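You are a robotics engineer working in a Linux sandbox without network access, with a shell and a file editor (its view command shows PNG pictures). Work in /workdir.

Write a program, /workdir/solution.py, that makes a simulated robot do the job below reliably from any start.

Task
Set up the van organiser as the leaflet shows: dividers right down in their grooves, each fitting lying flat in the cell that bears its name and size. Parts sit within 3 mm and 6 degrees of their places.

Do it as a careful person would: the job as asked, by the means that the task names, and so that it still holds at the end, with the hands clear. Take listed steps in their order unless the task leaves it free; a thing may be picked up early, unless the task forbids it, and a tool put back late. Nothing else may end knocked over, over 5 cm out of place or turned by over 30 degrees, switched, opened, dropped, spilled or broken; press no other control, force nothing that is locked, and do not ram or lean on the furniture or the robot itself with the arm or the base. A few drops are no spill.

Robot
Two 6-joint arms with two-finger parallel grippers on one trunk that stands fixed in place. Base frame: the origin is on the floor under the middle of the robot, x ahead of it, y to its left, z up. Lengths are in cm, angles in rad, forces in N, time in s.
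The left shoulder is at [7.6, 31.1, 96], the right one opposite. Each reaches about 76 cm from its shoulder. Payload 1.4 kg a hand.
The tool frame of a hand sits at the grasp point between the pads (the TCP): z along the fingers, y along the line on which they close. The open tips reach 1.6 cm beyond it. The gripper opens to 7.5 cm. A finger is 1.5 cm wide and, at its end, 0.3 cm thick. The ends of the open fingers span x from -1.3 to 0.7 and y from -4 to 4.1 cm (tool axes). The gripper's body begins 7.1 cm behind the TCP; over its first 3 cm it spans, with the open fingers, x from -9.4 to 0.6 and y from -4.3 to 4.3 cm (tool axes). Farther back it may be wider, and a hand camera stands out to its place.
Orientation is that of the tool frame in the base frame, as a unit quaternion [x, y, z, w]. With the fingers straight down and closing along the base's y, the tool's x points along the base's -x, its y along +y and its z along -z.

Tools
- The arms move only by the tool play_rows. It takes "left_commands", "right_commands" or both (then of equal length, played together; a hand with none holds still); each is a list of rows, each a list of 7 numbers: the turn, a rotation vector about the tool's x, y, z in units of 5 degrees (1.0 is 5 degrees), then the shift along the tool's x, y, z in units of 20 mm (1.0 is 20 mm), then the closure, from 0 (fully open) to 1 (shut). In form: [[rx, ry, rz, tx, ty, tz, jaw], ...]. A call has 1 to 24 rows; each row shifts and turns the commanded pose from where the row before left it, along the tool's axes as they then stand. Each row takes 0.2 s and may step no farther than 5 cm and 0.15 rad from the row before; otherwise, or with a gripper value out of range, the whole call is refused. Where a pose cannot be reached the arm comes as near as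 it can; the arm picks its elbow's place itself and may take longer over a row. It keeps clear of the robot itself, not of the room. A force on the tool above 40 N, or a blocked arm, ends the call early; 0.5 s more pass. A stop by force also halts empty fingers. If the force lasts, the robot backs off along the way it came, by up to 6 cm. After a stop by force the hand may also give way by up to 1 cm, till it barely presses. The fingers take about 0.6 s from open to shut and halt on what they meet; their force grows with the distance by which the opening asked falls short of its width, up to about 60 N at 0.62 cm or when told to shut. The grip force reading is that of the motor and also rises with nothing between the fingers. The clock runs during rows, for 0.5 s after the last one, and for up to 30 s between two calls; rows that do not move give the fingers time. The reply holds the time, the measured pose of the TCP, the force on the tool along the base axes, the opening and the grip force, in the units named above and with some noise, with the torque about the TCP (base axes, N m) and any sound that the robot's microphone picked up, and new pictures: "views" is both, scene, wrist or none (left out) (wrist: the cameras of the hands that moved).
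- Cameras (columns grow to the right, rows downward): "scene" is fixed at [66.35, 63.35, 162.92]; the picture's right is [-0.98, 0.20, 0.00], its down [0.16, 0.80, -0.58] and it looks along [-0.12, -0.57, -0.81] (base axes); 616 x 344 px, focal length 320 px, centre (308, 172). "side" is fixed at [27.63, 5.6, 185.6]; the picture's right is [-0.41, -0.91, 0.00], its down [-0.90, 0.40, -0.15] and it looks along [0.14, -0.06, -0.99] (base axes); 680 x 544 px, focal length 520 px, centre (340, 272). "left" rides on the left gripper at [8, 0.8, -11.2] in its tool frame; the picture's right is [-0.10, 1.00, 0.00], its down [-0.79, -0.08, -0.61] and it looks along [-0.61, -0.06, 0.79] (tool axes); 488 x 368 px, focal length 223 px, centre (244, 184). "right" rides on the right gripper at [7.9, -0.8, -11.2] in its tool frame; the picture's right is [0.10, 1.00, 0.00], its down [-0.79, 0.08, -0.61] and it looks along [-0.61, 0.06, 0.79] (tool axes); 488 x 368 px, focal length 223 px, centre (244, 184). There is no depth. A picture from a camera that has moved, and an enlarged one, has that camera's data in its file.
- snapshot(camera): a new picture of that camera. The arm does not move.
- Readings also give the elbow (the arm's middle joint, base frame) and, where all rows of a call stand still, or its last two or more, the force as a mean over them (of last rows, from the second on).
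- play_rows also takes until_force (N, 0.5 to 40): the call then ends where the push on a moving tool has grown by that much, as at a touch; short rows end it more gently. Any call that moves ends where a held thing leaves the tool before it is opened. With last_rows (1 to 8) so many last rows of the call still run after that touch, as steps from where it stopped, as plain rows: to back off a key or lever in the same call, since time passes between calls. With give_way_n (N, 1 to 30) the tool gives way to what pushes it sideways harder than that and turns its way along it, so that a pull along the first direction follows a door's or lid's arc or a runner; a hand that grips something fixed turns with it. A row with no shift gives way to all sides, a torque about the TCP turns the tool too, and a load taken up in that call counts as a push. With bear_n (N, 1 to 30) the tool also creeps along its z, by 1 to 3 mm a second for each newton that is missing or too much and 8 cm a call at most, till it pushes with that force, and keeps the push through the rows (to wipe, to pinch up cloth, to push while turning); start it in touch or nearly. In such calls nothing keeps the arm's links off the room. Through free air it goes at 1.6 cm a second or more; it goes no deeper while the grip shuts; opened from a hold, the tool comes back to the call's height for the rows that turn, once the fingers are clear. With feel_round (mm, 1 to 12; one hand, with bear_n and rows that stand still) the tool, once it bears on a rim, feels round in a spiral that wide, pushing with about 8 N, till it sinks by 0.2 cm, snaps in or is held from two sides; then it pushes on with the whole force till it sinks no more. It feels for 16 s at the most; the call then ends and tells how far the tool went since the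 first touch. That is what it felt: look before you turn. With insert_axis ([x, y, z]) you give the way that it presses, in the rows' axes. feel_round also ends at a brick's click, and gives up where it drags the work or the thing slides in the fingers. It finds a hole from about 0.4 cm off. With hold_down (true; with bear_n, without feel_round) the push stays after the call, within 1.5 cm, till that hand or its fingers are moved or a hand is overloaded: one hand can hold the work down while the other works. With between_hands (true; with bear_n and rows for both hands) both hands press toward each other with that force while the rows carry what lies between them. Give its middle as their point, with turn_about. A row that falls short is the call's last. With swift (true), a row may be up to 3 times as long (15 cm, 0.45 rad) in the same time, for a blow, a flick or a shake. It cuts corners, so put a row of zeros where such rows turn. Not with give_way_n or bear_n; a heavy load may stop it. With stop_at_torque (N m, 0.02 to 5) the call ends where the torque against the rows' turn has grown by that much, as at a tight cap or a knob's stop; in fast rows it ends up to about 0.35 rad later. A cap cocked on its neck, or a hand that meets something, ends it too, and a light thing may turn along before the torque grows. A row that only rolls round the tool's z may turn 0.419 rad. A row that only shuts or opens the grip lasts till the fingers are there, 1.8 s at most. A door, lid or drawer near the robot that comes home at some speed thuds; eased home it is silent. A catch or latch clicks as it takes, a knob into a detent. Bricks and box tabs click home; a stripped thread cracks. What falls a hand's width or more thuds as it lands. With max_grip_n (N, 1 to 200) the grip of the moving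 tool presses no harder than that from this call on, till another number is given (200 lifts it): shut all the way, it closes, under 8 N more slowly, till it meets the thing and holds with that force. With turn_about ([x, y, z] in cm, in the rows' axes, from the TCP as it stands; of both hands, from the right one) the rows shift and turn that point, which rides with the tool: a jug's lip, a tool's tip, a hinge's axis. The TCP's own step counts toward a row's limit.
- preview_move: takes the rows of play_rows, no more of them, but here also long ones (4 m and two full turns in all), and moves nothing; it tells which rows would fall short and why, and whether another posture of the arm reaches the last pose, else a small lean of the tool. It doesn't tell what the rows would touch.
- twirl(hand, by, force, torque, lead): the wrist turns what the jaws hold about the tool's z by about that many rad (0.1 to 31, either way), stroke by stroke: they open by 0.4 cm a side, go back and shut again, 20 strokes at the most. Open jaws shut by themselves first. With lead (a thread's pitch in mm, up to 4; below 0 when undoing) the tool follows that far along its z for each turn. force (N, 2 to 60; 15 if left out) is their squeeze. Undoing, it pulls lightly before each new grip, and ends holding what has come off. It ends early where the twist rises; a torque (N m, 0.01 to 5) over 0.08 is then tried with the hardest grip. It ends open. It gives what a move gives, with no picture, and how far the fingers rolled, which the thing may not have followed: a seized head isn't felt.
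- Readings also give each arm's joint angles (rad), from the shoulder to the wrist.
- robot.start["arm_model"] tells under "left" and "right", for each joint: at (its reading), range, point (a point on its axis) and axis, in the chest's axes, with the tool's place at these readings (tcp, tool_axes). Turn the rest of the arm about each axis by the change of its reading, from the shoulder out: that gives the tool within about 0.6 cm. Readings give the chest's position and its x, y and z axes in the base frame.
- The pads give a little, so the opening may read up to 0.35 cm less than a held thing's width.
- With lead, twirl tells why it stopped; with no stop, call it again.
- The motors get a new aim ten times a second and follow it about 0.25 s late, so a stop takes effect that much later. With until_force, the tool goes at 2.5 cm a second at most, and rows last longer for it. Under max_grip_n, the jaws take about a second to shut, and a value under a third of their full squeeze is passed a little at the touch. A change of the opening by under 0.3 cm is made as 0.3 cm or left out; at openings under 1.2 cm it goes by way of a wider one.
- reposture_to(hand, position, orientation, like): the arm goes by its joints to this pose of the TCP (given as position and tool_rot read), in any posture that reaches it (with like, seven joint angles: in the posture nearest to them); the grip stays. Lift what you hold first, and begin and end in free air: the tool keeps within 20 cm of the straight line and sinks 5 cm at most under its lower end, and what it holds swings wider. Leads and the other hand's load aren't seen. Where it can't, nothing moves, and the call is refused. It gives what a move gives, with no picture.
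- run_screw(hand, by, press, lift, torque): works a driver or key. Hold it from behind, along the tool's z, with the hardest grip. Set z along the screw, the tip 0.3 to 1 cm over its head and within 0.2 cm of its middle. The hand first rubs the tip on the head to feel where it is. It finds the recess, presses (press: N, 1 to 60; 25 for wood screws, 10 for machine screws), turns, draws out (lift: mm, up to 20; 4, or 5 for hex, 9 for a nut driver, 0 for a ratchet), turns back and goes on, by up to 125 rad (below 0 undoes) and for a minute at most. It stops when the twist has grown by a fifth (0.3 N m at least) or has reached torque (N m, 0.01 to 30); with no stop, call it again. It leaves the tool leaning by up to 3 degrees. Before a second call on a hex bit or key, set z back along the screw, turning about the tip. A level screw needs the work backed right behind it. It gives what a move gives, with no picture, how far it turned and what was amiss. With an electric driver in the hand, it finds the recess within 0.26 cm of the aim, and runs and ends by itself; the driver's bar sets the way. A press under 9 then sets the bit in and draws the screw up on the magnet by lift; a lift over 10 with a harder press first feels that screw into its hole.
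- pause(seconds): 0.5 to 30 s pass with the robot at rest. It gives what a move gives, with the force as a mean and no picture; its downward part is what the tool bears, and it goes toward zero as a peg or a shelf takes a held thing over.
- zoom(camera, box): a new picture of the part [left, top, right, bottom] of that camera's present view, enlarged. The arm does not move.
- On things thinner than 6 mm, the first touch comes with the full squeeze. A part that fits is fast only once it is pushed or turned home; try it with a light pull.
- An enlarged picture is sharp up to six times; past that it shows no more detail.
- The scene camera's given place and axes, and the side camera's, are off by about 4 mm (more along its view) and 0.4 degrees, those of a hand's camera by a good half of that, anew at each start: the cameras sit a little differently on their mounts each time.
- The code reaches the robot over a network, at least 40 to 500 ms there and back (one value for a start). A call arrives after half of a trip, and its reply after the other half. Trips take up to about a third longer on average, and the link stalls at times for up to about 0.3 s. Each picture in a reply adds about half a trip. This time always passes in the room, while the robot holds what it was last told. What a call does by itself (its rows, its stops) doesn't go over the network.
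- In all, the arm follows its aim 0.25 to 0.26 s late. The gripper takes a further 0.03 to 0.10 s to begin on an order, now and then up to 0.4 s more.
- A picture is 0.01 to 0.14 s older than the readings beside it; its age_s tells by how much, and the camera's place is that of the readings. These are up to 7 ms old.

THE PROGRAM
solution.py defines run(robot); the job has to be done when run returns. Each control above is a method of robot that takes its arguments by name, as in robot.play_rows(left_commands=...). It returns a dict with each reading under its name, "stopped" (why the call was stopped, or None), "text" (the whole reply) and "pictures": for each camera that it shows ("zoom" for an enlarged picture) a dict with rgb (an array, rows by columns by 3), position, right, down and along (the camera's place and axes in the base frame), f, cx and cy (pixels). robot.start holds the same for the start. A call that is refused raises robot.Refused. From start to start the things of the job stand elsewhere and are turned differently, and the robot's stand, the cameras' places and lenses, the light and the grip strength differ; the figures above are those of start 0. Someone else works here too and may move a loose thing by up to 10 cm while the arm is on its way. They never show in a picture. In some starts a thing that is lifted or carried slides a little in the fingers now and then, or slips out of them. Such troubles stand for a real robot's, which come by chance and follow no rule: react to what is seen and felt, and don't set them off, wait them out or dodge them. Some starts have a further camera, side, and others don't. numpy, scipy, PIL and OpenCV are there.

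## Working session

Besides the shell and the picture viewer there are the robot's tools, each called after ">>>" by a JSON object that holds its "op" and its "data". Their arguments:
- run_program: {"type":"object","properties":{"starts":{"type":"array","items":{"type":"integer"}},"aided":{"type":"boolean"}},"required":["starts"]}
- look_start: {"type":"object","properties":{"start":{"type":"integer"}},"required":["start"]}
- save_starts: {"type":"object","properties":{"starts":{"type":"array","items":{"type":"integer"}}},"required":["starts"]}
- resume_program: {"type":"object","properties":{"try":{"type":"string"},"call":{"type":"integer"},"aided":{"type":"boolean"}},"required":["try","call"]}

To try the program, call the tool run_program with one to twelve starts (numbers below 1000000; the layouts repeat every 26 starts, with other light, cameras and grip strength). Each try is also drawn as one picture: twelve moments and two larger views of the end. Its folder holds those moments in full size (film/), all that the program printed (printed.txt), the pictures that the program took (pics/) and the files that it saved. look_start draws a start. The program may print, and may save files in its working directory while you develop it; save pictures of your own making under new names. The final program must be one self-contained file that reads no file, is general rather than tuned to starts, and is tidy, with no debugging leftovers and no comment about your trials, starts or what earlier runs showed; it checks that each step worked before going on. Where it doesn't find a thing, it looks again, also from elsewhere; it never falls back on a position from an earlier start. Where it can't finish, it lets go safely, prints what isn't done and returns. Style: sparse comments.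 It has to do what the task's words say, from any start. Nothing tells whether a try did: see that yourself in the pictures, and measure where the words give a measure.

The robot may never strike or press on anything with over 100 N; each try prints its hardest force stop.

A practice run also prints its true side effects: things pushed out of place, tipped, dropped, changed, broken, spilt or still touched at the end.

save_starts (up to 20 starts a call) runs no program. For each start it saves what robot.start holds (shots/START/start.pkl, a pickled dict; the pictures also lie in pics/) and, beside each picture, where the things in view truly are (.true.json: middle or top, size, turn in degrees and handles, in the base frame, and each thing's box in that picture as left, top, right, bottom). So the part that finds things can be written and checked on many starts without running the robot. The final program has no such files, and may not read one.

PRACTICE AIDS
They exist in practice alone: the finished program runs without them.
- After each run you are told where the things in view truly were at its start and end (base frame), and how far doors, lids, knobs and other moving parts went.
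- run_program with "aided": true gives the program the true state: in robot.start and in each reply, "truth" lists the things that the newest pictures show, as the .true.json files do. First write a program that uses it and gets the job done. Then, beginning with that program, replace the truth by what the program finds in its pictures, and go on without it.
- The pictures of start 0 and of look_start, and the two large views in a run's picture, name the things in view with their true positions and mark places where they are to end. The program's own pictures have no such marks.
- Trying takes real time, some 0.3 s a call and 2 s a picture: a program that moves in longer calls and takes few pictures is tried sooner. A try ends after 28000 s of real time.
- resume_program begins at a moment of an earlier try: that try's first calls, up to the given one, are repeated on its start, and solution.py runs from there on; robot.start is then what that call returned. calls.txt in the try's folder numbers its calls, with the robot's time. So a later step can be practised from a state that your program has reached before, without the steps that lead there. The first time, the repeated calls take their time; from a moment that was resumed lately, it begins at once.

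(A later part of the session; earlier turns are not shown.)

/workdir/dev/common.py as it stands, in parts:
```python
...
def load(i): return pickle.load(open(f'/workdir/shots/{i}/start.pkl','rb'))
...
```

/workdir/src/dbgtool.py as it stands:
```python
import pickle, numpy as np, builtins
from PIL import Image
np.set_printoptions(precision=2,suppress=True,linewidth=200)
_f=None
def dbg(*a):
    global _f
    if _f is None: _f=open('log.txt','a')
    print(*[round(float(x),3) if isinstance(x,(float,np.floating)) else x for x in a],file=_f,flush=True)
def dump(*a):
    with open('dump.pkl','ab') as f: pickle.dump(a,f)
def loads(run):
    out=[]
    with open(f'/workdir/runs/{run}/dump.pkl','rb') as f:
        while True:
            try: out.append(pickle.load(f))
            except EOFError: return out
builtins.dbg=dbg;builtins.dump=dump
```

```bash
cd /workdir; ls runs/014_start4; cut -c1-200 runs/014_start4/log.txt | grep -v "look " | head -150
```

```text
calls.txt
dump.pkl
film
film.png
log.txt
n
pics
printed.txt
solution.py
origin [56.3 -3.  73.2] [56.5 -3.  73.2]
leaflet 107.329 20.0 -8.0 -1.0
spots [[-14.5 -30.3   1.3  27.7  21.6  17.   13.7  23.7  17.9  12.6   9.4]
 [ -2.1 -41.    1.3  13.1  21.5  16.1  12.7  13.8  16.9  12.2   8.9]
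 [-18.1  -9.2   0.2  17.3  15.    9.6   9.8  20.7  16.6  12.1   9.2]
 [  9.5 -36.9   1.   -1.8   7.2   6.    7.1   8.1  14.9  10.9   8.9]
 [ 12.3  27.    1.3  -1.8  -1.4  13.8   9.2  -1.3   7.5  12.8   8.5]
 [ -9.9 -41.2   1.3  -1.8  -1.4   6.9  12.5  -1.3  -1.    8.4   9.5]
 [ 16.7 -34.9   0.   -1.8  -1.4   4.3   4.9  -1.3   5.    9.9   3.5]
 [  9.8  33.1   1.   -1.8  -1.4  -1.   -0.8  -1.3  -1.   -0.7   3.5]]
PUT divider left 1.4 False from [-8.5 23.   1.8] to [-5.   9.   2.2] w 0.2 z [ 0.31  0.   -0.95] 162.6
    1 measure divider 0.93 d [ 1.9  0.1 -0.5  0.1  0.1 -0.1] ERR [ 1.9  0.1 -0.5] yaw -0.1 tilt 0/0
    2 measure divider 0.93 d [-0.2  0.3 -0.  -0.1 -0.   0. ] ERR [ 1.8  0.4 -0.5] yaw -0.0 tilt 0/0
    at [ 0.7  0.3 -0.3 -0.  -0.   0. ]
    shut 0.13 0.2 [ 1.   0.2  0.3 -0.  -0.   0. ]
    3 grip divider 0.53 d [-0.5 -0.4 -0.4  0.  -0.1  0.3] ERR [ 0.3  0.3 -1. ] yaw 0.1 tilt 0/0 tray [ 0.4 -0.3] -0.1/0
    4 grip divider 0.53 d [-0.  -0.1 -0.   0.  -0.  -0. ] ERR [ 1.1  0.2 -0.2] yaw -0.0 tilt 4/4 tray [ 0.7 -0.1] -0.0/0
    slot 0.4 [-0.7 -0.1 -0. ] [ 0.  0. -0.] [1.2, 0.2, 3.4] ERR [ 0.4 -0.2 -1.1] yaw -0.0 tilt 5/5 tray [ 0.7 -0.1] -0.0/0
    slot 0.42 [ 1.3  0.4 -0.1] [ 0.1 -0.6  0. ] [8.0, -4.0, -3.4] ERR [ 1.1 -0.7 -0.9] yaw -0.1 tilt 6/6 tray [ 0.7 -0.1] -0.0/0
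    slot 1.3 [ 2.6 -0.8  2.5] [ 0.3 -0.8 -0.1] [0.1, 2.2, 5.2] ERR [ 0.4  0.3 -0.9] yaw -0.1 tilt 6/6 tray [ 0.7 -0.1] -0.0/0
    slot 2.3 [ 2.4 -1.  -0.6] [ 0.1 -0.8 -0. ] [-12.0, 7.2, 1.0] ERR [ 0.5 -0.  -1.1] yaw -0.0 tilt 1/1 tray [ 0.7 -0.1] -0.0/0
    5 measure divider 0.85 d [-0.5 -0.6 -0.  -0.3  0.  -0.2] ERR [ 0.8  0.3 -0. ] yaw -0.1 tilt 0/0 tray [0.9 0. ] 0.1/0
PUT divider right 0.3 True from [-5.   8.9  2.2] to [  5.2 -12.    2.2] w 0.2 z [ 0.56 -0.   -0.83] 94.3
    6 measure divider 0.81 d [-0.2  0.4 -0.   0.1 -0.   0.5] ERR [ 0.2  2.5 -0.1] yaw 0.3 tilt 0/0 tray [0.4 1.6] -0.0/0
    7 measure divider 0.81 d [ 0.   0.2  0.   0.1 -0.   0.1] ERR [ 1.2  2.7 -0. ] yaw 0.5 tilt 0/0 tray [1.3 1.7] -0.0/0
    at [ 0.2 -0.3 -0.2 -0.1 -0.5  0.2]
    shut 0.13 0.2 [-0.6  0.5  0.2 -0.2 -0.7  0.3]
    8 grip divider 0.45 d [-0.3  0.3 -0.6  0.1 -0.1 -0.2] ERR [ 0.1  0.3 -0.2] yaw -0.1 tilt 1/0 tray [1.  0.1] -0.0/0
    9 grip divider 0.45 d [-0.   0.  -0.1  0.  -0.   0. ] ERR [ 0.5 -0.4  0.2] yaw -0.1 tilt 5/5 tray [1.9 0.1] -0.1/0
    slot 0.4 [-1.8 -0.3 -2.2] [ 0.1  0.4 -0. ] [-7.7, -1.7, 2.2] ERR [1.2 0.7 0.5] yaw -0.2 tilt 5/5 tray [1.9 0.1] -0.1/0
    slot 0.42 [0.4 0.1 0.4] [ 0.   0.1 -0.1] [14.8, 4.2, -2.3] ERR [0.3 1.2 0. ] yaw -0.1 tilt 5/5 tray [1.9 0.1] -0.1/0
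    slot 1.3 [1.4 0.3 1.2] [-0.1 -0.4  0. ] [1.5, -0.7, 3.4] ERR [ 0.1  1.4 -0.5] yaw -0.1 tilt 5/6 tray [1.9 0.1] -0.1/0
    slot 2.3 [ 1.8  0.6 -2. ] [ 0.3 -1.  -0.1] [-12.5, -3.8, 1.9] ERR [ 0.6  0.6 -0.3] yaw -0.2 tilt 1/1 tray [1.9 0.1] -0.1/0
    10 measure divider 0.77 d [-0.7  0.5 -0.1  0.1  0.  -0.1] ERR [ 0.8  0.8 -0.1] yaw 0.0 tilt 0/0 tray [0.9 0.3] 0.1/0
PUT divider left 2.4 True from [-8.5 26.4  1.8] to [ 5.1 -3.   2.2] w 0.2 z [ 0.72  0.   -0.69] 218.2
    11 measure divider 0.71 d [ 2.3  0.2  0.1  0.1  0.  -0.1] ERR [2.3 0.2 0.1] yaw -0.1 tilt 0/0
    12 measure divider 0.69 d [-2.1 -0.8  0.5 -0.1 -0.2 -0.1] ERR [ 0.2 -0.6  0.6] yaw -0.1 tilt 0/0
    at [-0.6 -0.1 -0.3 -0.2 -0.6 -0.2]
    shut 0.13 0.2 [-2.6  0.2  0.  -0.4 -1.2 -0.2]
    13 grip divider 0.16 d [ 0.  -0.6  0.  -0.4 -0.  -0.1] ERR [-2.7 -1.3  0.5] yaw -1.1 tilt 1/1 tray [ 0.5 -1.1] 0.1/0
    14 grip divider 0.00 d [-0.  0.  0.  0.  0.  0.] ERR [-2.5  0.3 -0.2] yaw -0.7 tilt 4/4 tray [0.2 0.3] 0.0/0
    slot 0.4 [-0.  -0.  -2.3] [-0.1 -0.4  0.1] [-10.4, 9.5, 0.6] ERR [-1.8  2.2 -1. ] yaw 0.0 tilt 5/5 tray [0.2 0.3] 0.0/0
    slot 0.42 [-1.5  0.9 -3.6] [-0.   0.5  0. ] [-1.4, 2.4, -4.4] ERR [-1.8  0.2  0.7] yaw 0.1 tilt 5/4 tray [2.2 0.3] 0.0/0
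    slot 1.3 [0.3 0.5 2.5] [ 0.  -0.1  0.1] [0.8, -0.2, 3.7] ERR [-3.3  0.7 -1.4] yaw -1.0 tilt 5/5 tray [1.2 0.3] 0.0/0
    slot 2.3 [ 5.  -3.2 16.7] [ 0.  -2.4  0.2] [-15.7, 12.7, 3.2] ERR [-2.1 -0.1 -1.5] yaw -0.1 tilt 2/2 tray [-2.8  3.3] 0.0/0
    15 measure divider 0.35 d [-0.5 -3.6  0.1  0.2 -0.  -1.3] ERR [  0.9  -3.2 -22.9] yaw -0.9 tilt 0/7 tray [ 0.6 -0. ] 0.4/0
PUT divider left 0.5 True from [-8.5 29.8  1.8] to [5.4 5.7 2.2] w 0.2 z [ 0.62  0.   -0.79] 318.6
    16 measure divider 0.76 d [ 3.9  1.2  1.2  0.1 -0.1 -0.1] ERR [3.9 1.2 1.2] yaw -0.1 tilt 0/0
    17 measure divider 0.72 d [ 0.1  0.1  0.5 -0.1 -0.1  0.1] ERR [4.1 1.3 1.6] yaw -0.0 tilt 0/0
    at [-0.   0.6  1.   0.2  0.1  0. ]
    shut 0.13 0.2 [-1.4  0.9  1.2  0.  -0.3 -0.1]
    18 grip divider 0.20 d [-0.  -0.4  0.  -0.2  0.   0.3] ERR [ 2.  -0.7 -0.9] yaw 0.5 tilt 0/0 tray [0.9 0. ] 0.4/0
    19 grip divider 0.20 d [-0.  -0.4  0.  -0.   0.   0.3] ERR [ 1.9  0.6 -0.6] yaw 0.7 tilt 5/5 tray [0.2 0.4] 0.4/0
    slot 0.4 [-0.9  0.5  0.6] [-0.1 -0.  -0.1] [1.1, -1.7, 2.8] ERR [ 1.2  1.3 -2.4] yaw -0.5 tilt 5/5 tray [0.2 0.4] 0.4/0
    slot 0.42 [ 2.9 -0.2 -0.8] [ 0.1 -0.2 -0.2] [-1.3, 2.4, -4.4] ERR [1.9 0.7 0.1] yaw -0.5 tilt 5/5 tray [1.2 0.4] 0.4/0
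    slot 1.3 [2.9 0.2 1.6] [ 0.  -0.8 -0.3] [9.4, -5.6, -1.1] ERR [ 0.7  0.1 -1.8] yaw -0.4 tilt 6/6 tray [1.2 0.4] 0.4/0
    slot 2.3 [ 2.6 -0.7  8.6] [-0.5 -1.1  0.1] [-15.0, 9.6, 1.1] ERR [ 0.6  0.1 -0.7] yaw -0.4 tilt 1/1 tray [1.2 0.4] 0.4/0
    20 measure divider 0.85 d [-0.7 -0.1 -0.1 -0.4  0.  -0.3] ERR [-0.7 -0.2 -0.1] yaw 0.2 tilt 0/0 tray [1.  0.5] 0.4/0
PUT divider left 0.5 True from [-8.5 33.2  1.8] to [-4.7 -6.3  2.2] w 0.2 z [ 0.67  0.   -0.74] 365.5
    21 measure divider 0.92 d [ 3.7  1.8  0.5 -0.1 -0.   0.1] ERR [3.7 1.8 0.5] yaw 0.1 tilt 0/0
    22 measure divider 0.71 d [ 3.4 -0.2  0.3  0.2 -0.2 -0.1] ERR [7.1 1.6 0.7] yaw 0.0 tilt 0/0
    at [-0.2  0.6  0.3  0.3  0.9 -0.1]
    shut 0.13 0.2 [ 2.4  0.1 -0.3  0.5  1.7 -0.1]
    23 grip divider 0.68 d [-0.3 -0.4 -0.3 -0.4 -0.   0.4] ERR [ 4.5 -1.  -1.1] yaw 0.8 tilt 1/1 tray [ 0.7 -0.4] 0.6/0
    24 grip divider 0.32 d [-0.  -0.1  0.  -0.2  0.  -0.2] ERR [ 4.6 -0.1 -0.3] yaw 0.7 tilt 5/4 tray [ 1.4 -0.1] 0.7/0
    slot 0.4 [ 0.5 -1.2  0.1] [ 0.5 -0.9 -0.3] [5.1, -8.2, 4.4] ERR [ 5.5  1.2 -2.2] yaw 0.6 tilt 6/5 tray [ 1.4 -0.1] 0.7/0
    slot 0.42 [ 2.3 -2.6  2. ] [ 0.3 -0.5 -0.7] [-3.8, 6.3, 1.1] ERR [ 4.4 -0.9 -1.8] yaw 1.0 tilt 6/5 tray [ 1.4 -0.1] 0.7/0
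    slot 1.3 [ 3.3 -3.3  9.1] [ 0.6 -0.8 -0.6] [-1.4, 2.3, 5.5] ERR [ 3.4 -0.8 -2.4] yaw 0.7 tilt 6/5 tray [ 1.4 -0.1] 0.7/0
    slot 2.3 [ 4.6 -5.6  6.9] [ 0.6 -1.8 -0.5] [-10.4, 13.1, 1.5] ERR [ 3.6 -1.1 -1.8] yaw 0.7 tilt 2/2 tray [ 1.4 -0.1] 0.7/0
    25 measure divider 0.67 d [-1.  -4.9  0.2  0.5  0.  -0.3] ERR [-1.1  0.2  0.2] yaw 0.1 tilt 0/4 tray [ 0.  -0.5] 0.4/0
PUT divider left 0.2 True from [-8.5 36.6  1.8] to [-4.9  2.6  2.2] w 0.2 z [ 0.44  0.   -0.9 ] 416.2
    26 measure divider 0.76 d [ 2.7  2.1  0.2 -0.  -0.  -0.1] ERR [2.7 2.1 0.2] yaw -0.1 tilt 0/0
    27 measure divider 0.71 d [ 0.5 -0.3 -0.1  0.1  0.   0.1] ERR [3.2 1.7 0.1] yaw -0.0 tilt 0/0
    at [-0.1  0.5  0.5 -0.1  0.1 -0. ]
    shut 0.13 0.2 [-1.7  0.6  1.  -0.1 -0.3  0. ]
    28 grip divider 0.52 d [-0.1 -0.3 -0.1  0.  -0.   0.4] ERR [ 1.8 -0.6 -0.7] yaw -0.1 tilt 0/0 tray [ 0.2 -0.4] 0.2/0
    29 grip divider 0.68 d [ 0.   0.   0.  -0.1  0.   0. ] ERR [ 1.6  0.1 -1. ] yaw 0.5 tilt 4/4 tray [ 1.2 -0.2] 0.3/0
    slot 0.4 [-0.1 -0.   0.2] [ 0.1 -0.3 -0. ] [1.5, -2.5, 3.2] ERR [ 2.  -0.5 -1.6] yaw 0.3 tilt 5/5 tray [ 1.2 -0.2] 0.3/0
    slot 0.42 [ 1.7  0.3 -1.3] [ 0.2 -0.3 -0.2] [0.2, 1.3, -5.0] ERR [ 1.8 -1.  -1.3] yaw 0.4 tilt 5/5 tray [ 2.2 -0.2] 0.3/0
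    slot 1.3 [ 2.  -0.7  3.1] [ 0.2 -0.6 -0.5] [-1.9, 2.8, 3.1] ERR [ 1.1 -0.8 -2.5] yaw 0.6 tilt 6/6 tray [ 2.2 -0.2] 0.3/0
    slot 2.3 [ 2.2 -0.7  3. ] [-0.6 -1.3  0.2] [-12.3, 10.2, 0.8] ERR [ 1.3 -0.4 -1.1] yaw 0.4 tilt 1/1 tray [ 2.2 -0.2] 0.3/0
    30 measure divider 0.96 d [-0.4  0.  -0.  -0.3  0.  -0.3] ERR [ 0.3 -0.2 -0. ] yaw 0.1 tilt 0/0 tray [1.4 0.2] 0.4/0
PUT divider left 0.1 True from [-8.5 40.   1.8] to [-4.9 11.7  2.2] w 0.2 z [ 0.24  0.   -0.97] 462.6
    31 measure divider 0.85 d [ 1.7  2.3 -0.2  0.6  0.   0.2] ERR [ 1.7  2.3 -0.2] yaw 0.2 tilt 1/0
    32 measure divider 0.95 d [ 0.4  0.2  0.1 -0.3 -0.  -0.2] ERR [ 2.1  2.5 -0.1] yaw 0.1 tilt 0/0
    at [-0.3  0.2  0.4 -0.  -0.   0.2]
    shut 0.13 0.2 [-0.2  0.2  0.6 -0.  -0.   0.2]
    33 grip divider 0.56 d [-0.3 -0.4 -0.2 -0.1 -0.   0.2] ERR [ 0.9  0.1 -1.4] yaw 0.6 tilt 1/1 tray [0.9 0.2] 0.3/0
    34 grip divider 0.53 d [-0.1 -0.1 -0.  -0.1 -0.  -0.1] ERR [ 1.7  0.3 -1.5] yaw 0.5 tilt 5/4 tray [1.4 0.4] 0.2/0
    slot 0.4 [ 0.2  0.2 -0.1] [ 0.2 -0.2 -0.2] [-2.5, 1.3, 3.2] ERR [ 1.2  0.6 -0.9] yaw 0.3 tilt 5/5 tray [1.4 0.4] 0.2/0
    slot 0.42 [ 1.6  0.  -1.8] [ 0.3 -0.5 -0.2] [-0.2, 0.7, -4.2] ERR [ 1.6 -0.6 -0.7] yaw 0.3 tilt 5/5 tray [1.4 0.4] 0.2/0
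    slot 1.3 [ 3. -0.  1.] [ 0.2 -0.6 -0.3] [-2.6, 3.0, 1.9] ERR [ 1.9  0.5 -0.6] yaw 0.5 tilt 6/6 tray [1.4 0.4] 0.2/0
    slot 2.3 [ 2.1 -0.8  1.1] [-0.4 -0.7  0.2] [-12.4, 7.5, 1.0] ERR [ 1.3 -0.8 -1.5] yaw 0.2 tilt 1/1 tray [1.4 0.4] 0.2/0
    35 measure divider 0.85 d [-0.3 -0.5 -0.  -0.4  0.  -0. ] ERR [ 0.8 -0.4 -0. ] yaw 0.3 tilt 0/0 tray [0.3 0.4] 0.3/0
    36 measure cross 22 0.88 d [ 1.1 -1.5 -0.3  0.1 -0.6  0.4] ERR [-1.5 -0.9 -0.3] yaw 0.2 tilt 0/0
PUT cross 22 right 6.8 False from [-14.6 -30.1   1.3] to [-14.5 -23.    1.3] w 2.596 z [ 0.12  0.17 -0.98] 515.8
    37 measure cross 22 0.76 d [-2.2 -1.3 -0.4 -0.4  0.  -0.3] ERR [ 1.  -0.6 -0.8] yaw -0.1 tilt 0/0
    38 measure cross 22 0.73 d [-0.4 -0.1 -0.3 -0.2  0.2 -0.1] ERR [ 1.5 -0.7 -1. ] yaw -0.1 tilt 0/0
    at [ 0.4  1.1  1.3 -0.1 -0.4  0.1]
    shut 2.48 2.596 [ 0.1  0.4  0.5  0.2 -0.4 -0. ]
    39 grip cross 22 0.66 d [ 0.  -1.2 -0.2 -0.2  0.1 -0.3] ERR [ 3.2 -0.2 -1.2] yaw 0.9 tilt 0/0
    40 grip cross 22 0.68 d [-0.1 -0.5 -0.3  0.  -0.7  0.3] ERR [ 2.4 -0.3 -1.8] yaw 0.2 tilt 1/1
    down [-0.6 -0.3  0.3 -0.3  0.3 -0.3] [6.4, -0.1, -5.7]
    41 measure cross 22 0.74 d [-0.4  1.5 -0.4 -0.1  0.1 -1.1] ERR [ 2.5 -0.4 -0.5] yaw -0.1 tilt 0/0
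    42 measure cross 22 0.83 d [-0.2  3.8  0.6 -0.  -0.1  0. ] ERR [-1.3 -0.6  0.1] yaw -0.0 tilt 0/0
PUT cross 22 left 4.4 True from [-15.  -23.1   1.3] to [ 5.  11.7  1.7] w 2.596 z [ 0.14 -0.61 -0.78] 510.9
    43 measure cross 22 0.78 d [-2.3  0.3 -0.4  0.4  0.1 -0.2] ERR [-1.6 -2.8 -0.3] yaw -0.2 tilt 0/0
    44 measure cross 22 0.76 d [ 1.2  0.7 -1.   0.2  0.1  0.1] ERR [-2.3 -1.6 -1.3] yaw -0.1 tilt 1/0
    at [ 3.8 -2.4  1.2 -0.4  1.1  0.2]
    shut 2.51 2.596 [ 6.6 -7.1  1.   0.6  1.7 -0.1]
    45 grip cross 22 0.74 d [ 0.4  1.1  1.9 -0.3  0.6 -1.1] ERR [ 0.5  1.1 -0.3] yaw 0.2 tilt 1/3 tray [-0.   0.7] 0.2/0
    46 grip cross 22 0.77 d [ 1.4 -0.2  0.3 -0.   1.1 -0.2] ERR [0.2 3.  0.3] yaw -0.9 tilt 2/3 tray [1.  0.7] 0.2/1
    down [-0.7 -1.1  2.8 -0.6  2.  -0.4] [8.1, -1.5, 5.6]
    47 measure cross 22 0.78 d [-1.4 -4.1 -0.4 -0.1  0.3 -0.9] ERR [-0.6 -2.1 -0.4] yaw 0.1 tilt 0/0 tray [-1.  -1.7] 0.1/1
    48 measure tee 22 0.89 d [-1.  -3.2 -0.9  0.1 -0.  -0.6] ERR [ 0.6 -1.6 -0.9] yaw 0.4 tilt 0/0
PUT tee 22 right 6.0 False from [ -0.7 -40.9   1.2] to [-15.2 -24.9   1.3] w 2.596 z [ 0.   -0.3  -0.95] 629.9
    49 measure tee 22 0.71 d [-1.4  1.6  0.1  0.3 -0.2 -0.1] ERR [ 1.7 -3.4 -0.8] yaw 0.3 tilt 0/0
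    50 measure tee 22 0.72 d [-0.5  0.2  0.8  0.1 -0.   0. ] ERR [ 2.1 -3.7  0. ] yaw 0.4 tilt 1/0
    at [ 0.   0.1  0.4  0.2 -0.3 -0.2]
    shut 2.48 2.596 [-0.4  0.5 -0.7  0.2 -0.3 -0.2]
    51 grip tee 22 0.76 d [-0.1  0.5  0.1  0.8  0.2 -0.1] ERR [ 1.9  0.3 -0.5] yaw -0.6 tilt 1/1
    52 grip tee 22 0.67 d [ 0.1  0.1 -0.2 -0.1  0.1  0.2] ERR [ 2.3  0.3 -1.6] yaw 0.1 tilt 1/1
    down [0.3 0.1 0.7 0.  0.3 0.2] [8.7, -0.6, -4.2]
    53 measure tee 22 0.82 d [ 0.1 -0.5 -0.7  0.1  0.3  1. ] ERR [ 2.8 -0.2 -0.8] yaw 0.0 tilt 0/0
    54 measure tee 22 0.90 d [-0.9 -3.2  0.6 -0.1 -0.1  0.2] ERR [-0.4 -1.1 -0.2] yaw 0.2 tilt 0/0
PUT tee 22 right 3.6 True from [-15.5 -25.    1.3] to [3.6 1.  1.7] w 2.596 z [ 0.37 -0.63 -0.69] 682.9
    55 measure tee 22 0.90 d [ 2.5  3.   0.4 -0.2  0.  -0.1] ERR [ 3.4 -1.6  0.2] yaw 0.1 tilt 0/0
    56 measure tee 22 0.92 d [ 0.6  0.1 -0.1  0.1 -0.1 -0.1] ERR [ 3.8 -2.1  0.2] yaw -0.0 tilt 0/0
    at [ 1.  -0.8  0.4 -0.1 -0.4  0.1]
    shut 2.48 2.596 [ 0.   1.5  0.8 -0.7 -0.7  0.7]
    57 grip tee 22 0.93 d [ 0.1  0.1 -0.   0.2 -0.8  0.4] ERR [ 1.   1.2 -1. ] yaw -0.0 tilt 1/1 tray [1.1 1.4] 0.5/1
    58 grip tee 22 0.84 d [ 0.3  0.1  0.2  0.2 -0.2  0.2] ERR [ 0.6  0.5 -0.6] yaw -0.0 tilt 0/0 tray [1.1 1.4] 0.5/1
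    down [-1.3  0.2  0.1  0.1 -0.4  0.3] [4.2, 3.1, 4.8]
    59 measure tee 22 0.91 d [ 0.2  1.3  0.3  0.2 -0.3  0.2] ERR [1.7 1.2 0.3] yaw -0.3 tilt 0/0 tray [1.1 1.4] 0.5/1
    60 measure elbow 22 0.86 d [ 2.5 -0.8 -1.  -0.3 -0.   2.9] ERR [ 1.   1.8 -0.9] yaw 0.1 tilt 0/0
PUT elbow 22 left 5.2 False from [13.6 26.1  1.2] to [-14.5   1.2   1.3] w 2.596 z [ 0.6   0.18 -0.78] 747.2
    61 measure elbow 22 0.64 d [-1.4 -0.  -0.1  0.4  1.1 -0.1] ERR [ 2.4  2.3 -1.3] yaw -0.0 tilt 1/0
    62 measure elbow 22 0.64 d [-1.8 -0.6 -0.5 -0.4  0.2  2. ] ERR [ 3.6  2.7 -1.8] yaw 2.0 tilt 1/0
    at [-0.2 -0.1  0.6 -0.1  0.   0.1]
    shut 2.48 2.596 [ 0.1 -0.   0.7 -0.1  0.   0.1]
    63 grip elbow 22 0.56 d [-1.  -1.   0.6  1.6  0.6  1.4] ERR [ 4.7 -5.  -0.9] yaw 1.9 tilt 2/2
    64 grip elbow 22 0.54 d [-1.   0.1  0.3  1.3  1.2  0.4] ERR [ 5.7 -6.1 -0.8] yaw 2.3 tilt 2/3
    down [ 0.5  0.   0.4 -0.  -1.2  0.2] [-2.3, 5.2, 3.8]
    65 measure elbow 22 0.68 d [ 4.2 -1.4 -1.7 -0.3  1.3  0. ] ERR [ 4.1 -4.  -2. ] yaw 2.0 tilt 1/0
    66 measure elbow 22 0.89 d [ 5.9  1.1  1.   1.1 -1.  -2. ] ERR [-0.3 -0.7 -1.1] yaw 0.1 tilt 1/0
PUT elbow 22 right 2.5 True from [-15.2   1.9   1.2] to [ 3.8 -6.5  1.7] w 2.596 z [-0.4   0.36 -0.84] 739.0
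    67 measure elbow 22 0.91 d [ 3.1 -0.1  0.5 -0.7 -0.7 -0. ] ERR [-2.4  1.6 -0.3] yaw 0.0 tilt 0/0
    68 measure elbow 22 0.86 d [-0.4  1.2 -0.6  0.2 -0.1  0.2] ERR [-3.1  0.5 -0.9] yaw 0.2 tilt 1/0
    at [ 1.   0.5  1.6 -0.   0.4 -0. ]
    shut 2.48 2.596 [ 0.  -0.7 -0.4  0.3  0.4  0. ]
```

View /workdir/start0/pics/000_side.png

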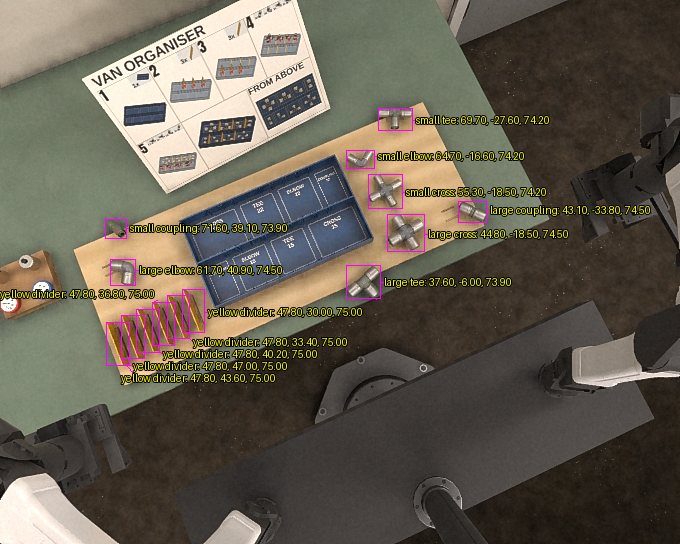

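```bash
cd /workdir/dev; cat data.py common.py | head -70; python3 - <<'E'
import sys; sys.path[:0]=['/workdir/src']
from dbgtool import *
for e in loads('014_start9'):
    if e[0]=='note':
        T=e[5]; c=[t for t in T if t['name']=='large coupling']
        if c: print(e[6],e[7],e[8],c[0]['centre'],c[0]['tilt'],c[0]['yaw'])
E
grep -n "PUT\|TROUBLE\|STOP" ../runs/014_start9/log.txt | cut -c1-170; tail -5 ../runs/014_start9/printed.txt | cut -c1-600
```

```text
import sys; sys.path[:0]=['/workdir/src','/workdir/dev']
from dbgtool import *
from d_view import *
from common import tray_xy
def views(run,tags):
    out=[]
    for e in loads(run):
        if e[0] in tags:
            v=View(e[1],e[2],e[3],e[4]);v.tag=e[0];v.truth=e[5];v.extra=e[6:];v.width=e[4];out.append(v)
    return out
def sheet(ims,cols,name='a',scale=1):
    ims=[np.clip(i,0,255).astype(np.uint8) for i in ims];ims+=[ims[0]*0]*(-len(ims)%cols)
    im=Image.fromarray(np.vstack([np.hstack(ims[i:i+cols]) for i in range(0,len(ims),cols)]))
    im.resize((int(im.width*scale),int(im.height*scale)),Image.LANCZOS).save(f'/workdir/view/{name}.png')
import pickle, json, numpy as np, os, glob
from PIL import Image
def load(i): return pickle.load(open(f'/workdir/shots/{i}/start.pkl','rb'))
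def truth(i):
    T=[]
    for f in sorted(glob.glob(f'/workdir/shots/{i}/pics/*.true.json')):
        for t in json.load(open(f))['things']:
            if not any(u['name']==t['name'] and u['centre']==t['centre'] for u in T): T.append(t)
    return T
def tray_xy(i):
    dv=[t for t in truth(i) if 'div' in t['name']]
    return np.array([dv[0]['centre'][0]+8.5,min(t['centre'][1] for t in dv)-23,73.2])
1 measure divider [38.2, -39.2, 74.2] 23 -159.0
2 measure divider [38.2, -39.2, 74.2] 23 -159.0
3 grip divider [38.2, -39.2, 74.2] 23 -159.0
4 grip divider [38.2, -39.2, 74.2] 23 -159.0
5 measure divider [38.2, -39.1, 74.2] 23 -159.0
6 measure divider [38.2, -39.1, 74.2] 23 -159.0
7 measure divider [38.2, -39.1, 74.2] 23 -159.0
8 grip divider [38.2, -39.1, 74.2] 23 -159.0
9 grip divider [38.2, -39.1, 74.2] 23 -159.0
10 measure divider [38.2, -39.1, 74.2] 23 -159.0
11 measure divider [38.2, -39.1, 74.2] 23 -159.0
12 measure divider [38.2, -39.1, 74.2] 23 -159.0
13 grip divider [38.2, -39.1, 74.2] 23 -159.0
14 grip divider [38.2, -39.1, 74.2] 23 -159.0
15 measure divider [18.2, -38.2, 1.3] 40 101.0
16 measure divider [18.2, -38.2, 1.3] 40 101.0
17 measure divider [18.2, -38.2, 1.3] 40 101.0
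18 grip divider [18.2, -38.2, 1.3] 40 101.0
19 grip divider [18.2, -38.2, 1.3] 40 101.0
20 measure divider [18.2, -38.2, 1.3] 40 101.0
21 measure divider [18.2, -38.2, 1.3] 40 101.0
22 measure divider [18.2, -38.2, 1.3] 40 101.0
23 grip divider [18.2, -38.2, 1.3] 40 101.0
24 grip divider [18.2, -38.2, 1.3] 40 101.0
25 measure divider [18.2, -38.2, 1.3] 40 101.0
26 measure divider [18.2, -38.2, 1.3] 40 101.0
27 measure divider [18.2, -38.2, 1.3] 40 101.0
28 grip divider [18.2, -38.2, 1.3] 40 101.0
29 grip divider [18.2, -38.2, 1.3] 40 101.0
30 measure divider [18.2, -38.2, 1.3] 40 101.0
31 measure divider [18.2, -38.2, 1.3] 40 101.0
32 measure divider [18.2, -38.2, 1.3] 40 101.0
33 grip divider [18.2, -38.2, 1.3] 40 101.0
34 grip divider [18.2, -38.2, 1.3] 40 101.0
35 measure divider [18.2, -38.2, 1.3] 40 101.0
36 measure cross 22 [18.2, -38.2, 1.3] 40 101.0
37 measure cross 22 [18.2, -38.2, 1.3] 40 101.0
38 measure cross 22 [18.2, -38.2, 1.3] 40 101.0
39 grip cross 22 [18.2, -38.2, 1.3] 40 101.0
40 grip cross 22 [18.2, -38.2, 1.3] 40 101.0
41 measure cross 22 [18.2, -38.2, 1.3] 40 101.0
42 measure cross 22 [18.2, -38.2, 1.3] 40 101.0
43 measure cross 22 [18.2, -38.2, 1.3] 40 101.0
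44 measure cross 22 [18.2, -38.2, 1.3] 40 101.0
45 grip cross 22 [18.2, -38.2, 1.3] 40 101.0
46 grip cross 22 [18.2, -38.2, 1.3] 40 101.0
47 measure cross 22 [18.2, -38.2, 1.3] 40 101.0
48 measure tee 22 [18.2, -38.2, 1.3] 40 101.0
49 measure tee 22 [18.2, -38.2, 1.3] 40 101.0
50 measure tee 22 [18.2, -38.2, 1.3] 40 101.0
51 grip tee 22 [18.2, -38.2, 1.3] 40 101.0
52 grip tee 22 [18.2, -38.2, 1.3] 40 101.0
53 measure tee 22 [18.2, -38.2, 1.3] 40 101.0
54 measure elbow 22 [18.2, -38.2, 1.3] 40 101.0
55 measure elbow 22 [18.2, -38.2, 1.3] 40 101.0
56 measure elbow 22 [18.2, -38.2, 1.3] 40 101.0
57 grip elbow 22 [18.2, -38.2, 1.3] 40 101.0
58 grip elbow 22 [18.2, -38.2, 1.3] 40 101.0
59 measure elbow 22 [18.2, -38.2, 1.3] 40 101.0
60 measure elbow 22 [18.2, -38.2, 1.3] 40 101.0
61 measure elbow 22 [18.2, -38.2, 1.3] 40 101.0
62 measure elbow 22 [18.2, -38.2, 1.3] 40 101.0
63 grip elbow 22 [18.2, -38.2, 1.3] 40 101.0
64 grip elbow 22 [18.2, -38.2, 1.3] 40 101.0
65 measure elbow 22 [18.2, -38.2, 1.3] 40 101.0
66 measure coupling 22 [18.2, -38.2, 1.3] 40 101.0
67 measure coupling 22 [18.2, -38.2, 1.3] 40 101.0
68 measure cross 15 [18.2, -38.2, 1.3] 40 101.0
69 measure cross 15 [18.2, -38.2, 1.3] 40 101.0
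70 measure cross 15 [18.2, -38.2, 1.3] 40 101.0
71 grip cross 15 [18.2, -38.2, 1.3] 40 101.0
72 grip cross 15 [18.2, -38.2, 1.3] 40 101.0
73 measure cross 15 [18.2, -38.2, 1.3] 40 101.0
74 measure tee 15 [18.2, -38.2, 1.3] 40 101.0
75 measure tee 15 [18.2, -38.2, 1.3] 40 101.0
76 measure tee 15 [18.2, -38.2, 1.3] 40 101.0
77 grip tee 15 [18.2, -38.2, 1.3] 40 101.0
78 grip tee 15 [18.2, -38.2, 1.3] 40 101.0
79 measure tee 15 [18.2, -38.2, 1.3] 40 101.0
80 measure tee 15 [18.2, -38.2, 1.3] 40 101.0
81 measure tee 15 [18.2, -38.2, 1.3] 40 101.0
82 measure tee 15 [18.2, -38.2, 1.3] 40 101.0
83 grip tee 15 [18.2, -38.2, 1.3] 40 101.0
84 grip tee 15 [18.2, -38.2, 1.3] 40 101.0
85 measure tee 15 [18.2, -38.2, 1.3] 40 101.0
86 measure elbow 15 [18.2, -38.2, 1.3] 40 101.0
87 measure elbow 15 [18.2, -38.2, 1.3] 40 101.0
88 measure elbow 15 [18.2, -38.2, 1.3] 40 101.0
89 grip elbow 15 [18.2, -38.2, 1.3] 40 101.0
90 grip elbow 15 [18.2, -38.2, 1.3] 40 101.0
91 measure elbow 15 [18.2, -38.2, 1.3] 40 101.0
92 measure elbow 15 [18.2, -38.2, 1.3] 40 101.0
93 measure elbow 15 [18.2, -38.2, 1.3] 40 101.0
94 measure elbow 15 [18.2, -38.2, 1.3] 40 101.0
95 grip elbow 15 [18.2, -38.2, 1.3] 40 101.0
96 grip elbow 15 [18.2, -38.2, 1.3] 40 101.0
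97 measure elbow 15 [18.2, -38.2, 1.3] 40 101.0
98 measure coupling 15 [18.2, -38.2, 1.3] 40 101.0
99 measure coupling 15 [18.2, -38.2, 1.3] 40 101.0
100 measure coupling 15 [18.2, -38.2, 1.3] 40 101.0
101 grip coupling 15 [18.2, -38.2, 1.3] 40 101.0
102 grip coupling 15 [18.2, -38.2, 1.3] 40 101.0
103 measure coupling 15 [18.2, -38.2, 1.3] 40 101.0
30:PUT divider left 1.4 False from [-8.5 23.   1.8] to [-5.   9.   2.2] w 0.2 z [ 0.24  0.   -0.97] 145.8
47:PUT divider right 0.3 True from [-5.1  8.9  2.2] to [  5.  -12.    2.2] w 0.2 z [ 0.56 -0.   -0.83] 77.9
64:PUT divider left 1.1 True from [-8.5 26.4  1.8] to [ 5.  -3.1  2.2] w 0.2 z [ 0.72  0.   -0.69] 208.5
79:PUT divider left 0.4 True from [-8.5 29.8  1.8] to [4.9 6.  2.2] w 0.2 z [ 0.62  0.   -0.79] 306.1
94:PUT divider left 0.4 True from [-8.5 33.2  1.8] to [-5.2 -6.1  2.2] w 0.2 z [ 0.62  0.   -0.79] 350.7
109:PUT divider left 0.1 True from [-8.5 36.6  1.8] to [-5.4  2.9  2.2] w 0.2 z [ 0.37  0.   -0.93] 391.1
124:PUT divider left 0.1 True from [-8.5 40.   1.8] to [-5.4 11.9  2.2] w 0.2 z [ 0.24  0.   -0.97] 430.0
141:PUT cross 22 left 4.4 False from [-13.3 -26.3   1.6] to [ 1.5 37.   1.3] w 2.596 z [ 0.61 -0.5  -0.61] 475.1
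151:PUT cross 22 left 1.8 True from [ 1.2 37.   1.2] to [ 5.2 11.7  1.7] w 2.596 z [ 0.14  0.59 -0.79] 541.5
163:PUT tee 22 right 3.6 True from [ -6.  -36.6   1.3] to [3.5 1.4 1.7] w 2.596 z [ 0.29 -0.67 -0.69] 599.6
174:PUT elbow 22 left 5.0 False from [ 6.6 29.8  1.2] to [-13.6  -3.4   1.3] w 2.596 z [ 0.28 -0.17 -0.94] 654.3
186:PUT elbow 22 right 2.7 True from [-14.1  -3.4   1.2] to [ 3.4 -6.4  1.7] w 2.596 z [ 0.43 -0.06 -0.9 ] 712.6
202:TROUBLE coupling 22 lost
204:PUT cross 15 right 2.0 True from [  4.5 -38.9   0.9] to [ -5.3 -12.1   1.4] w 1.93 z [ 0.42  0.01 -0.91] 778.3
216:PUT tee 15 right 6.4 False from [ 19.5 -31.7  -0.3] to [-15.2 -14.2   1. ] w 1.93 z [ 0.75  0.17 -0.64] 827.4
227:PUT tee 15 right 2.2 True from [-15.2 -14.3   0.9] to [-6.8 -1.7  1.4] w 1.93 z [ 0.11  0.19 -0.97] 876.1
242:PUT elbow 15 right 5.7 False from [  7.8 -31.4   1. ] to [-7.2  6.3  1.4] w 1.93 z [ 0.52 -0.07 -0.85] 924.9
255:PUT elbow 15 left 2.1 True from [-7.1  6.4  1.3] to [-6.7  8.7  1.4] w 1.93 z [ 0.07  0.23 -0.97] 705.1
270:PUT coupling 15 left 2.2 True from [13.2 34.3  1. ] to [-5.6 14.8  1.4] w 1.93 z [ 0.57 -0.03 -0.82] 1031.9
```

```bash
cd /workdir/dev; python3 - <<'E'
import pickle,glob,numpy as np
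np.set_printoptions(precision=2,suppress=True)
for s in sorted(int(p.split('/')[-1]) for p in glob.glob('../shots/*')):
    d=pickle.load(open(f'../shots/{s}/start.pkl','rb'))
    p=d['pictures']
    print(s,np.round(p['scene']['position']),np.round(p['scene']['along'],2),p['scene']['f'],p['scene']['rgb'].shape[:2],'side' in p and np.round(p['side']['position']),p['left']['f'],p['left']['rgb'].shape[:2])
E
```

```text
0 [ 66.  63. 163.] [-0.12 -0.57 -0.81] 320.3 (344, 616) [ 28.   6. 186.] 222.7 (368, 488)
1 [-57.  96. 195.] [ 0.57 -0.56 -0.6 ] 472.6 (344, 616) [ 13.  30. 219.] 222.7 (368, 488)
2 [-30. -84. 225.] [ 0.42  0.44 -0.8 ] 472.6 (344, 616) [ 22. -16. 186.] 222.7 (368, 488)
3 [ 75.  65. 161.] [-0.26 -0.61 -0.75] 363.9 (344, 616) [  5. -35. 214.] 222.7 (368, 488)
4 [-14. -67. 187.] [ 0.45  0.45 -0.77] 472.6 (344, 616) [ 82.  -4. 179.] 222.7 (368, 488)
5 [  25. -104.  169.] [ 0.19  0.74 -0.65] 472.6 (344, 616) [ 30.  13. 183.] 222.7 (368, 488)
6 [ 71. -71. 145.] [-0.35  0.64 -0.68] 389.0 (344, 616) [ 16.  15. 184.] 222.7 (368, 488)
7 [ 60. -76. 141.] [-0.21  0.74 -0.64] 357.6 (344, 616) [  6. -27. 211.] 222.7 (368, 488)
8 [ 95. -47. 164.] [-0.51  0.26 -0.82] 338.5 (344, 616) [  7. -25. 217.] 222.7 (368, 488)
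9 [ -27. -163.  228.] [ 0.34  0.69 -0.63] 472.6 (344, 616) [ 24.   9. 185.] 222.7 (368, 488)
10 [ -4.  85. 179.] [ 0.35 -0.61 -0.71] 472.6 (344, 616) [ 19. -27. 182.] 222.7 (368, 488)
11 [ 69. -67. 155.] [-0.28  0.59 -0.76] 312.8 (344, 616) [ 24.  30. 177.] 222.7 (368, 488)
12 [ 82. -77. 148.] [-0.44  0.54 -0.71] 325.5 (344, 616) [ 20. -38. 182.] 222.7 (368, 488)
13 [ 62.  89. 141.] [-0.17 -0.8  -0.58] 426.4 (344, 616) [ 23. -41. 214.] 222.7 (368, 488)
14 [ 58. -69. 145.] [-0.23  0.7  -0.68] 337.1 (344, 616) [  6.  28. 213.] 222.7 (368, 488)
15 [ 11.  98. 168.] [ 0.2  -0.72 -0.67] 472.6 (344, 616) [ 14.  26. 178.] 222.7 (368, 488)
16 [  -6. -106.  232.] [ 0.27  0.47 -0.84] 472.6 (344, 616) [  5. -45. 217.] 222.7 (368, 488)
17 [ 19. -62. 170.] [ 0.22  0.44 -0.87] 296.2 (344, 616) [ 16.  -2. 186.] 222.7 (368, 488)
18 [-10. -44. 169.] [ 0.4   0.31 -0.86] 352.0 (344, 616) [ 31. -22. 223.] 222.7 (368, 488)
19 [ 97.  99. 157.] [-0.43 -0.66 -0.61] 472.6 (344, 616) [ 19. -18. 186.] 222.7 (368, 488)
20 [ 91. -37. 164.] [-0.51  0.26 -0.82] 344.2 (344, 616) [ 24.  21. 179.] 222.7 (368, 488)
21 [ 56. -78. 154.] [-0.11  0.7  -0.71] 357.6 (344, 616) [ 26.  -0. 188.] 222.7 (368, 488)
22 [ -1. -46. 163.] [ 0.47  0.45 -0.76] 434.7 (344, 616) [ 57.  -9. 189.] 222.7 (368, 488)
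23 [  17. -113.  169.] [ 0.27  0.71 -0.66] 472.6 (344, 616) [ 60. -29. 186.] 222.7 (368, 488)
24 [ 13. -88. 192.] [ 0.27  0.55 -0.79] 472.6 (344, 616) [ 11. -14. 184.] 222.7 (368, 488)
25 [  3. -96. 181.] [ 0.33  0.59 -0.74] 458.6 (344, 616) [ 29.  14. 185.] 222.7 (368, 488)
26 [-17. -86. 221.] [ 0.36  0.51 -0.78] 472.6 (344, 616) [ 29. -12. 184.] 222.7 (368, 488)
27 [ 16. -55. 170.] [ 0.28  0.45 -0.85] 332.2 (344, 616) [ 36.  -2. 191.] 222.7 (368, 488)
28 [ 72. -76. 152.] [-0.31  0.63 -0.71] 349.5 (344, 616) [ 16. -15. 184.] 222.7 (368, 488)
29 [ 60.  64. 167.] [-0.13 -0.59 -0.8 ] 347.9 (344, 616) [ 10. -19. 219.] 222.7 (368, 488)
30 [-10. -98. 220.] [ 0.34  0.53 -0.78] 472.6 (344, 616) [ 31. -27. 182.] 222.7 (368, 488)
31 [ 37. -70. 158.] [ 0.09  0.68 -0.73] 375.8 (344, 616) [ 27.  -3. 188.] 222.7 (368, 488)
32 [  3.  79. 141.] [ 0.34 -0.71 -0.62] 392.2 (344, 616) [  2.  41. 211.] 222.7 (368, 488)
33 [-49. -69. 212.] [ 0.54  0.41 -0.74] 472.6 (344, 616) [ 54.  10. 186.] 222.7 (368, 488)
34 [ 85.  51. 152.] [-0.43 -0.56 -0.7 ] 350.3 (344, 616) [  5. -10. 218.] 222.7 (368, 488)
35 [ 29. -71. 160.] [ 0.21  0.62 -0.75] 373.2 (344, 616) [ 57.   8. 190.] 222.7 (368, 488)
36 [-25.  49. 191.] [ 0.45 -0.4  -0.8 ] 472.6 (344, 616) [ 64. -19. 180.] 222.7 (368, 488)
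37 [ 82. 101. 156.] [-0.37 -0.74 -0.56] 472.6 (344, 616) [  2. -79. 139.] 222.7 (368, 488)
38 [ 11.  39. 170.] [ 0.28 -0.49 -0.82] 387.4 (344, 616) [ 21. -32. 184.] 222.7 (368, 488)
39 [ 72. -70. 152.] [-0.29  0.61 -0.74] 313.8 (344, 616) [ 17. -40. 212.] 222.7 (368, 488)
```

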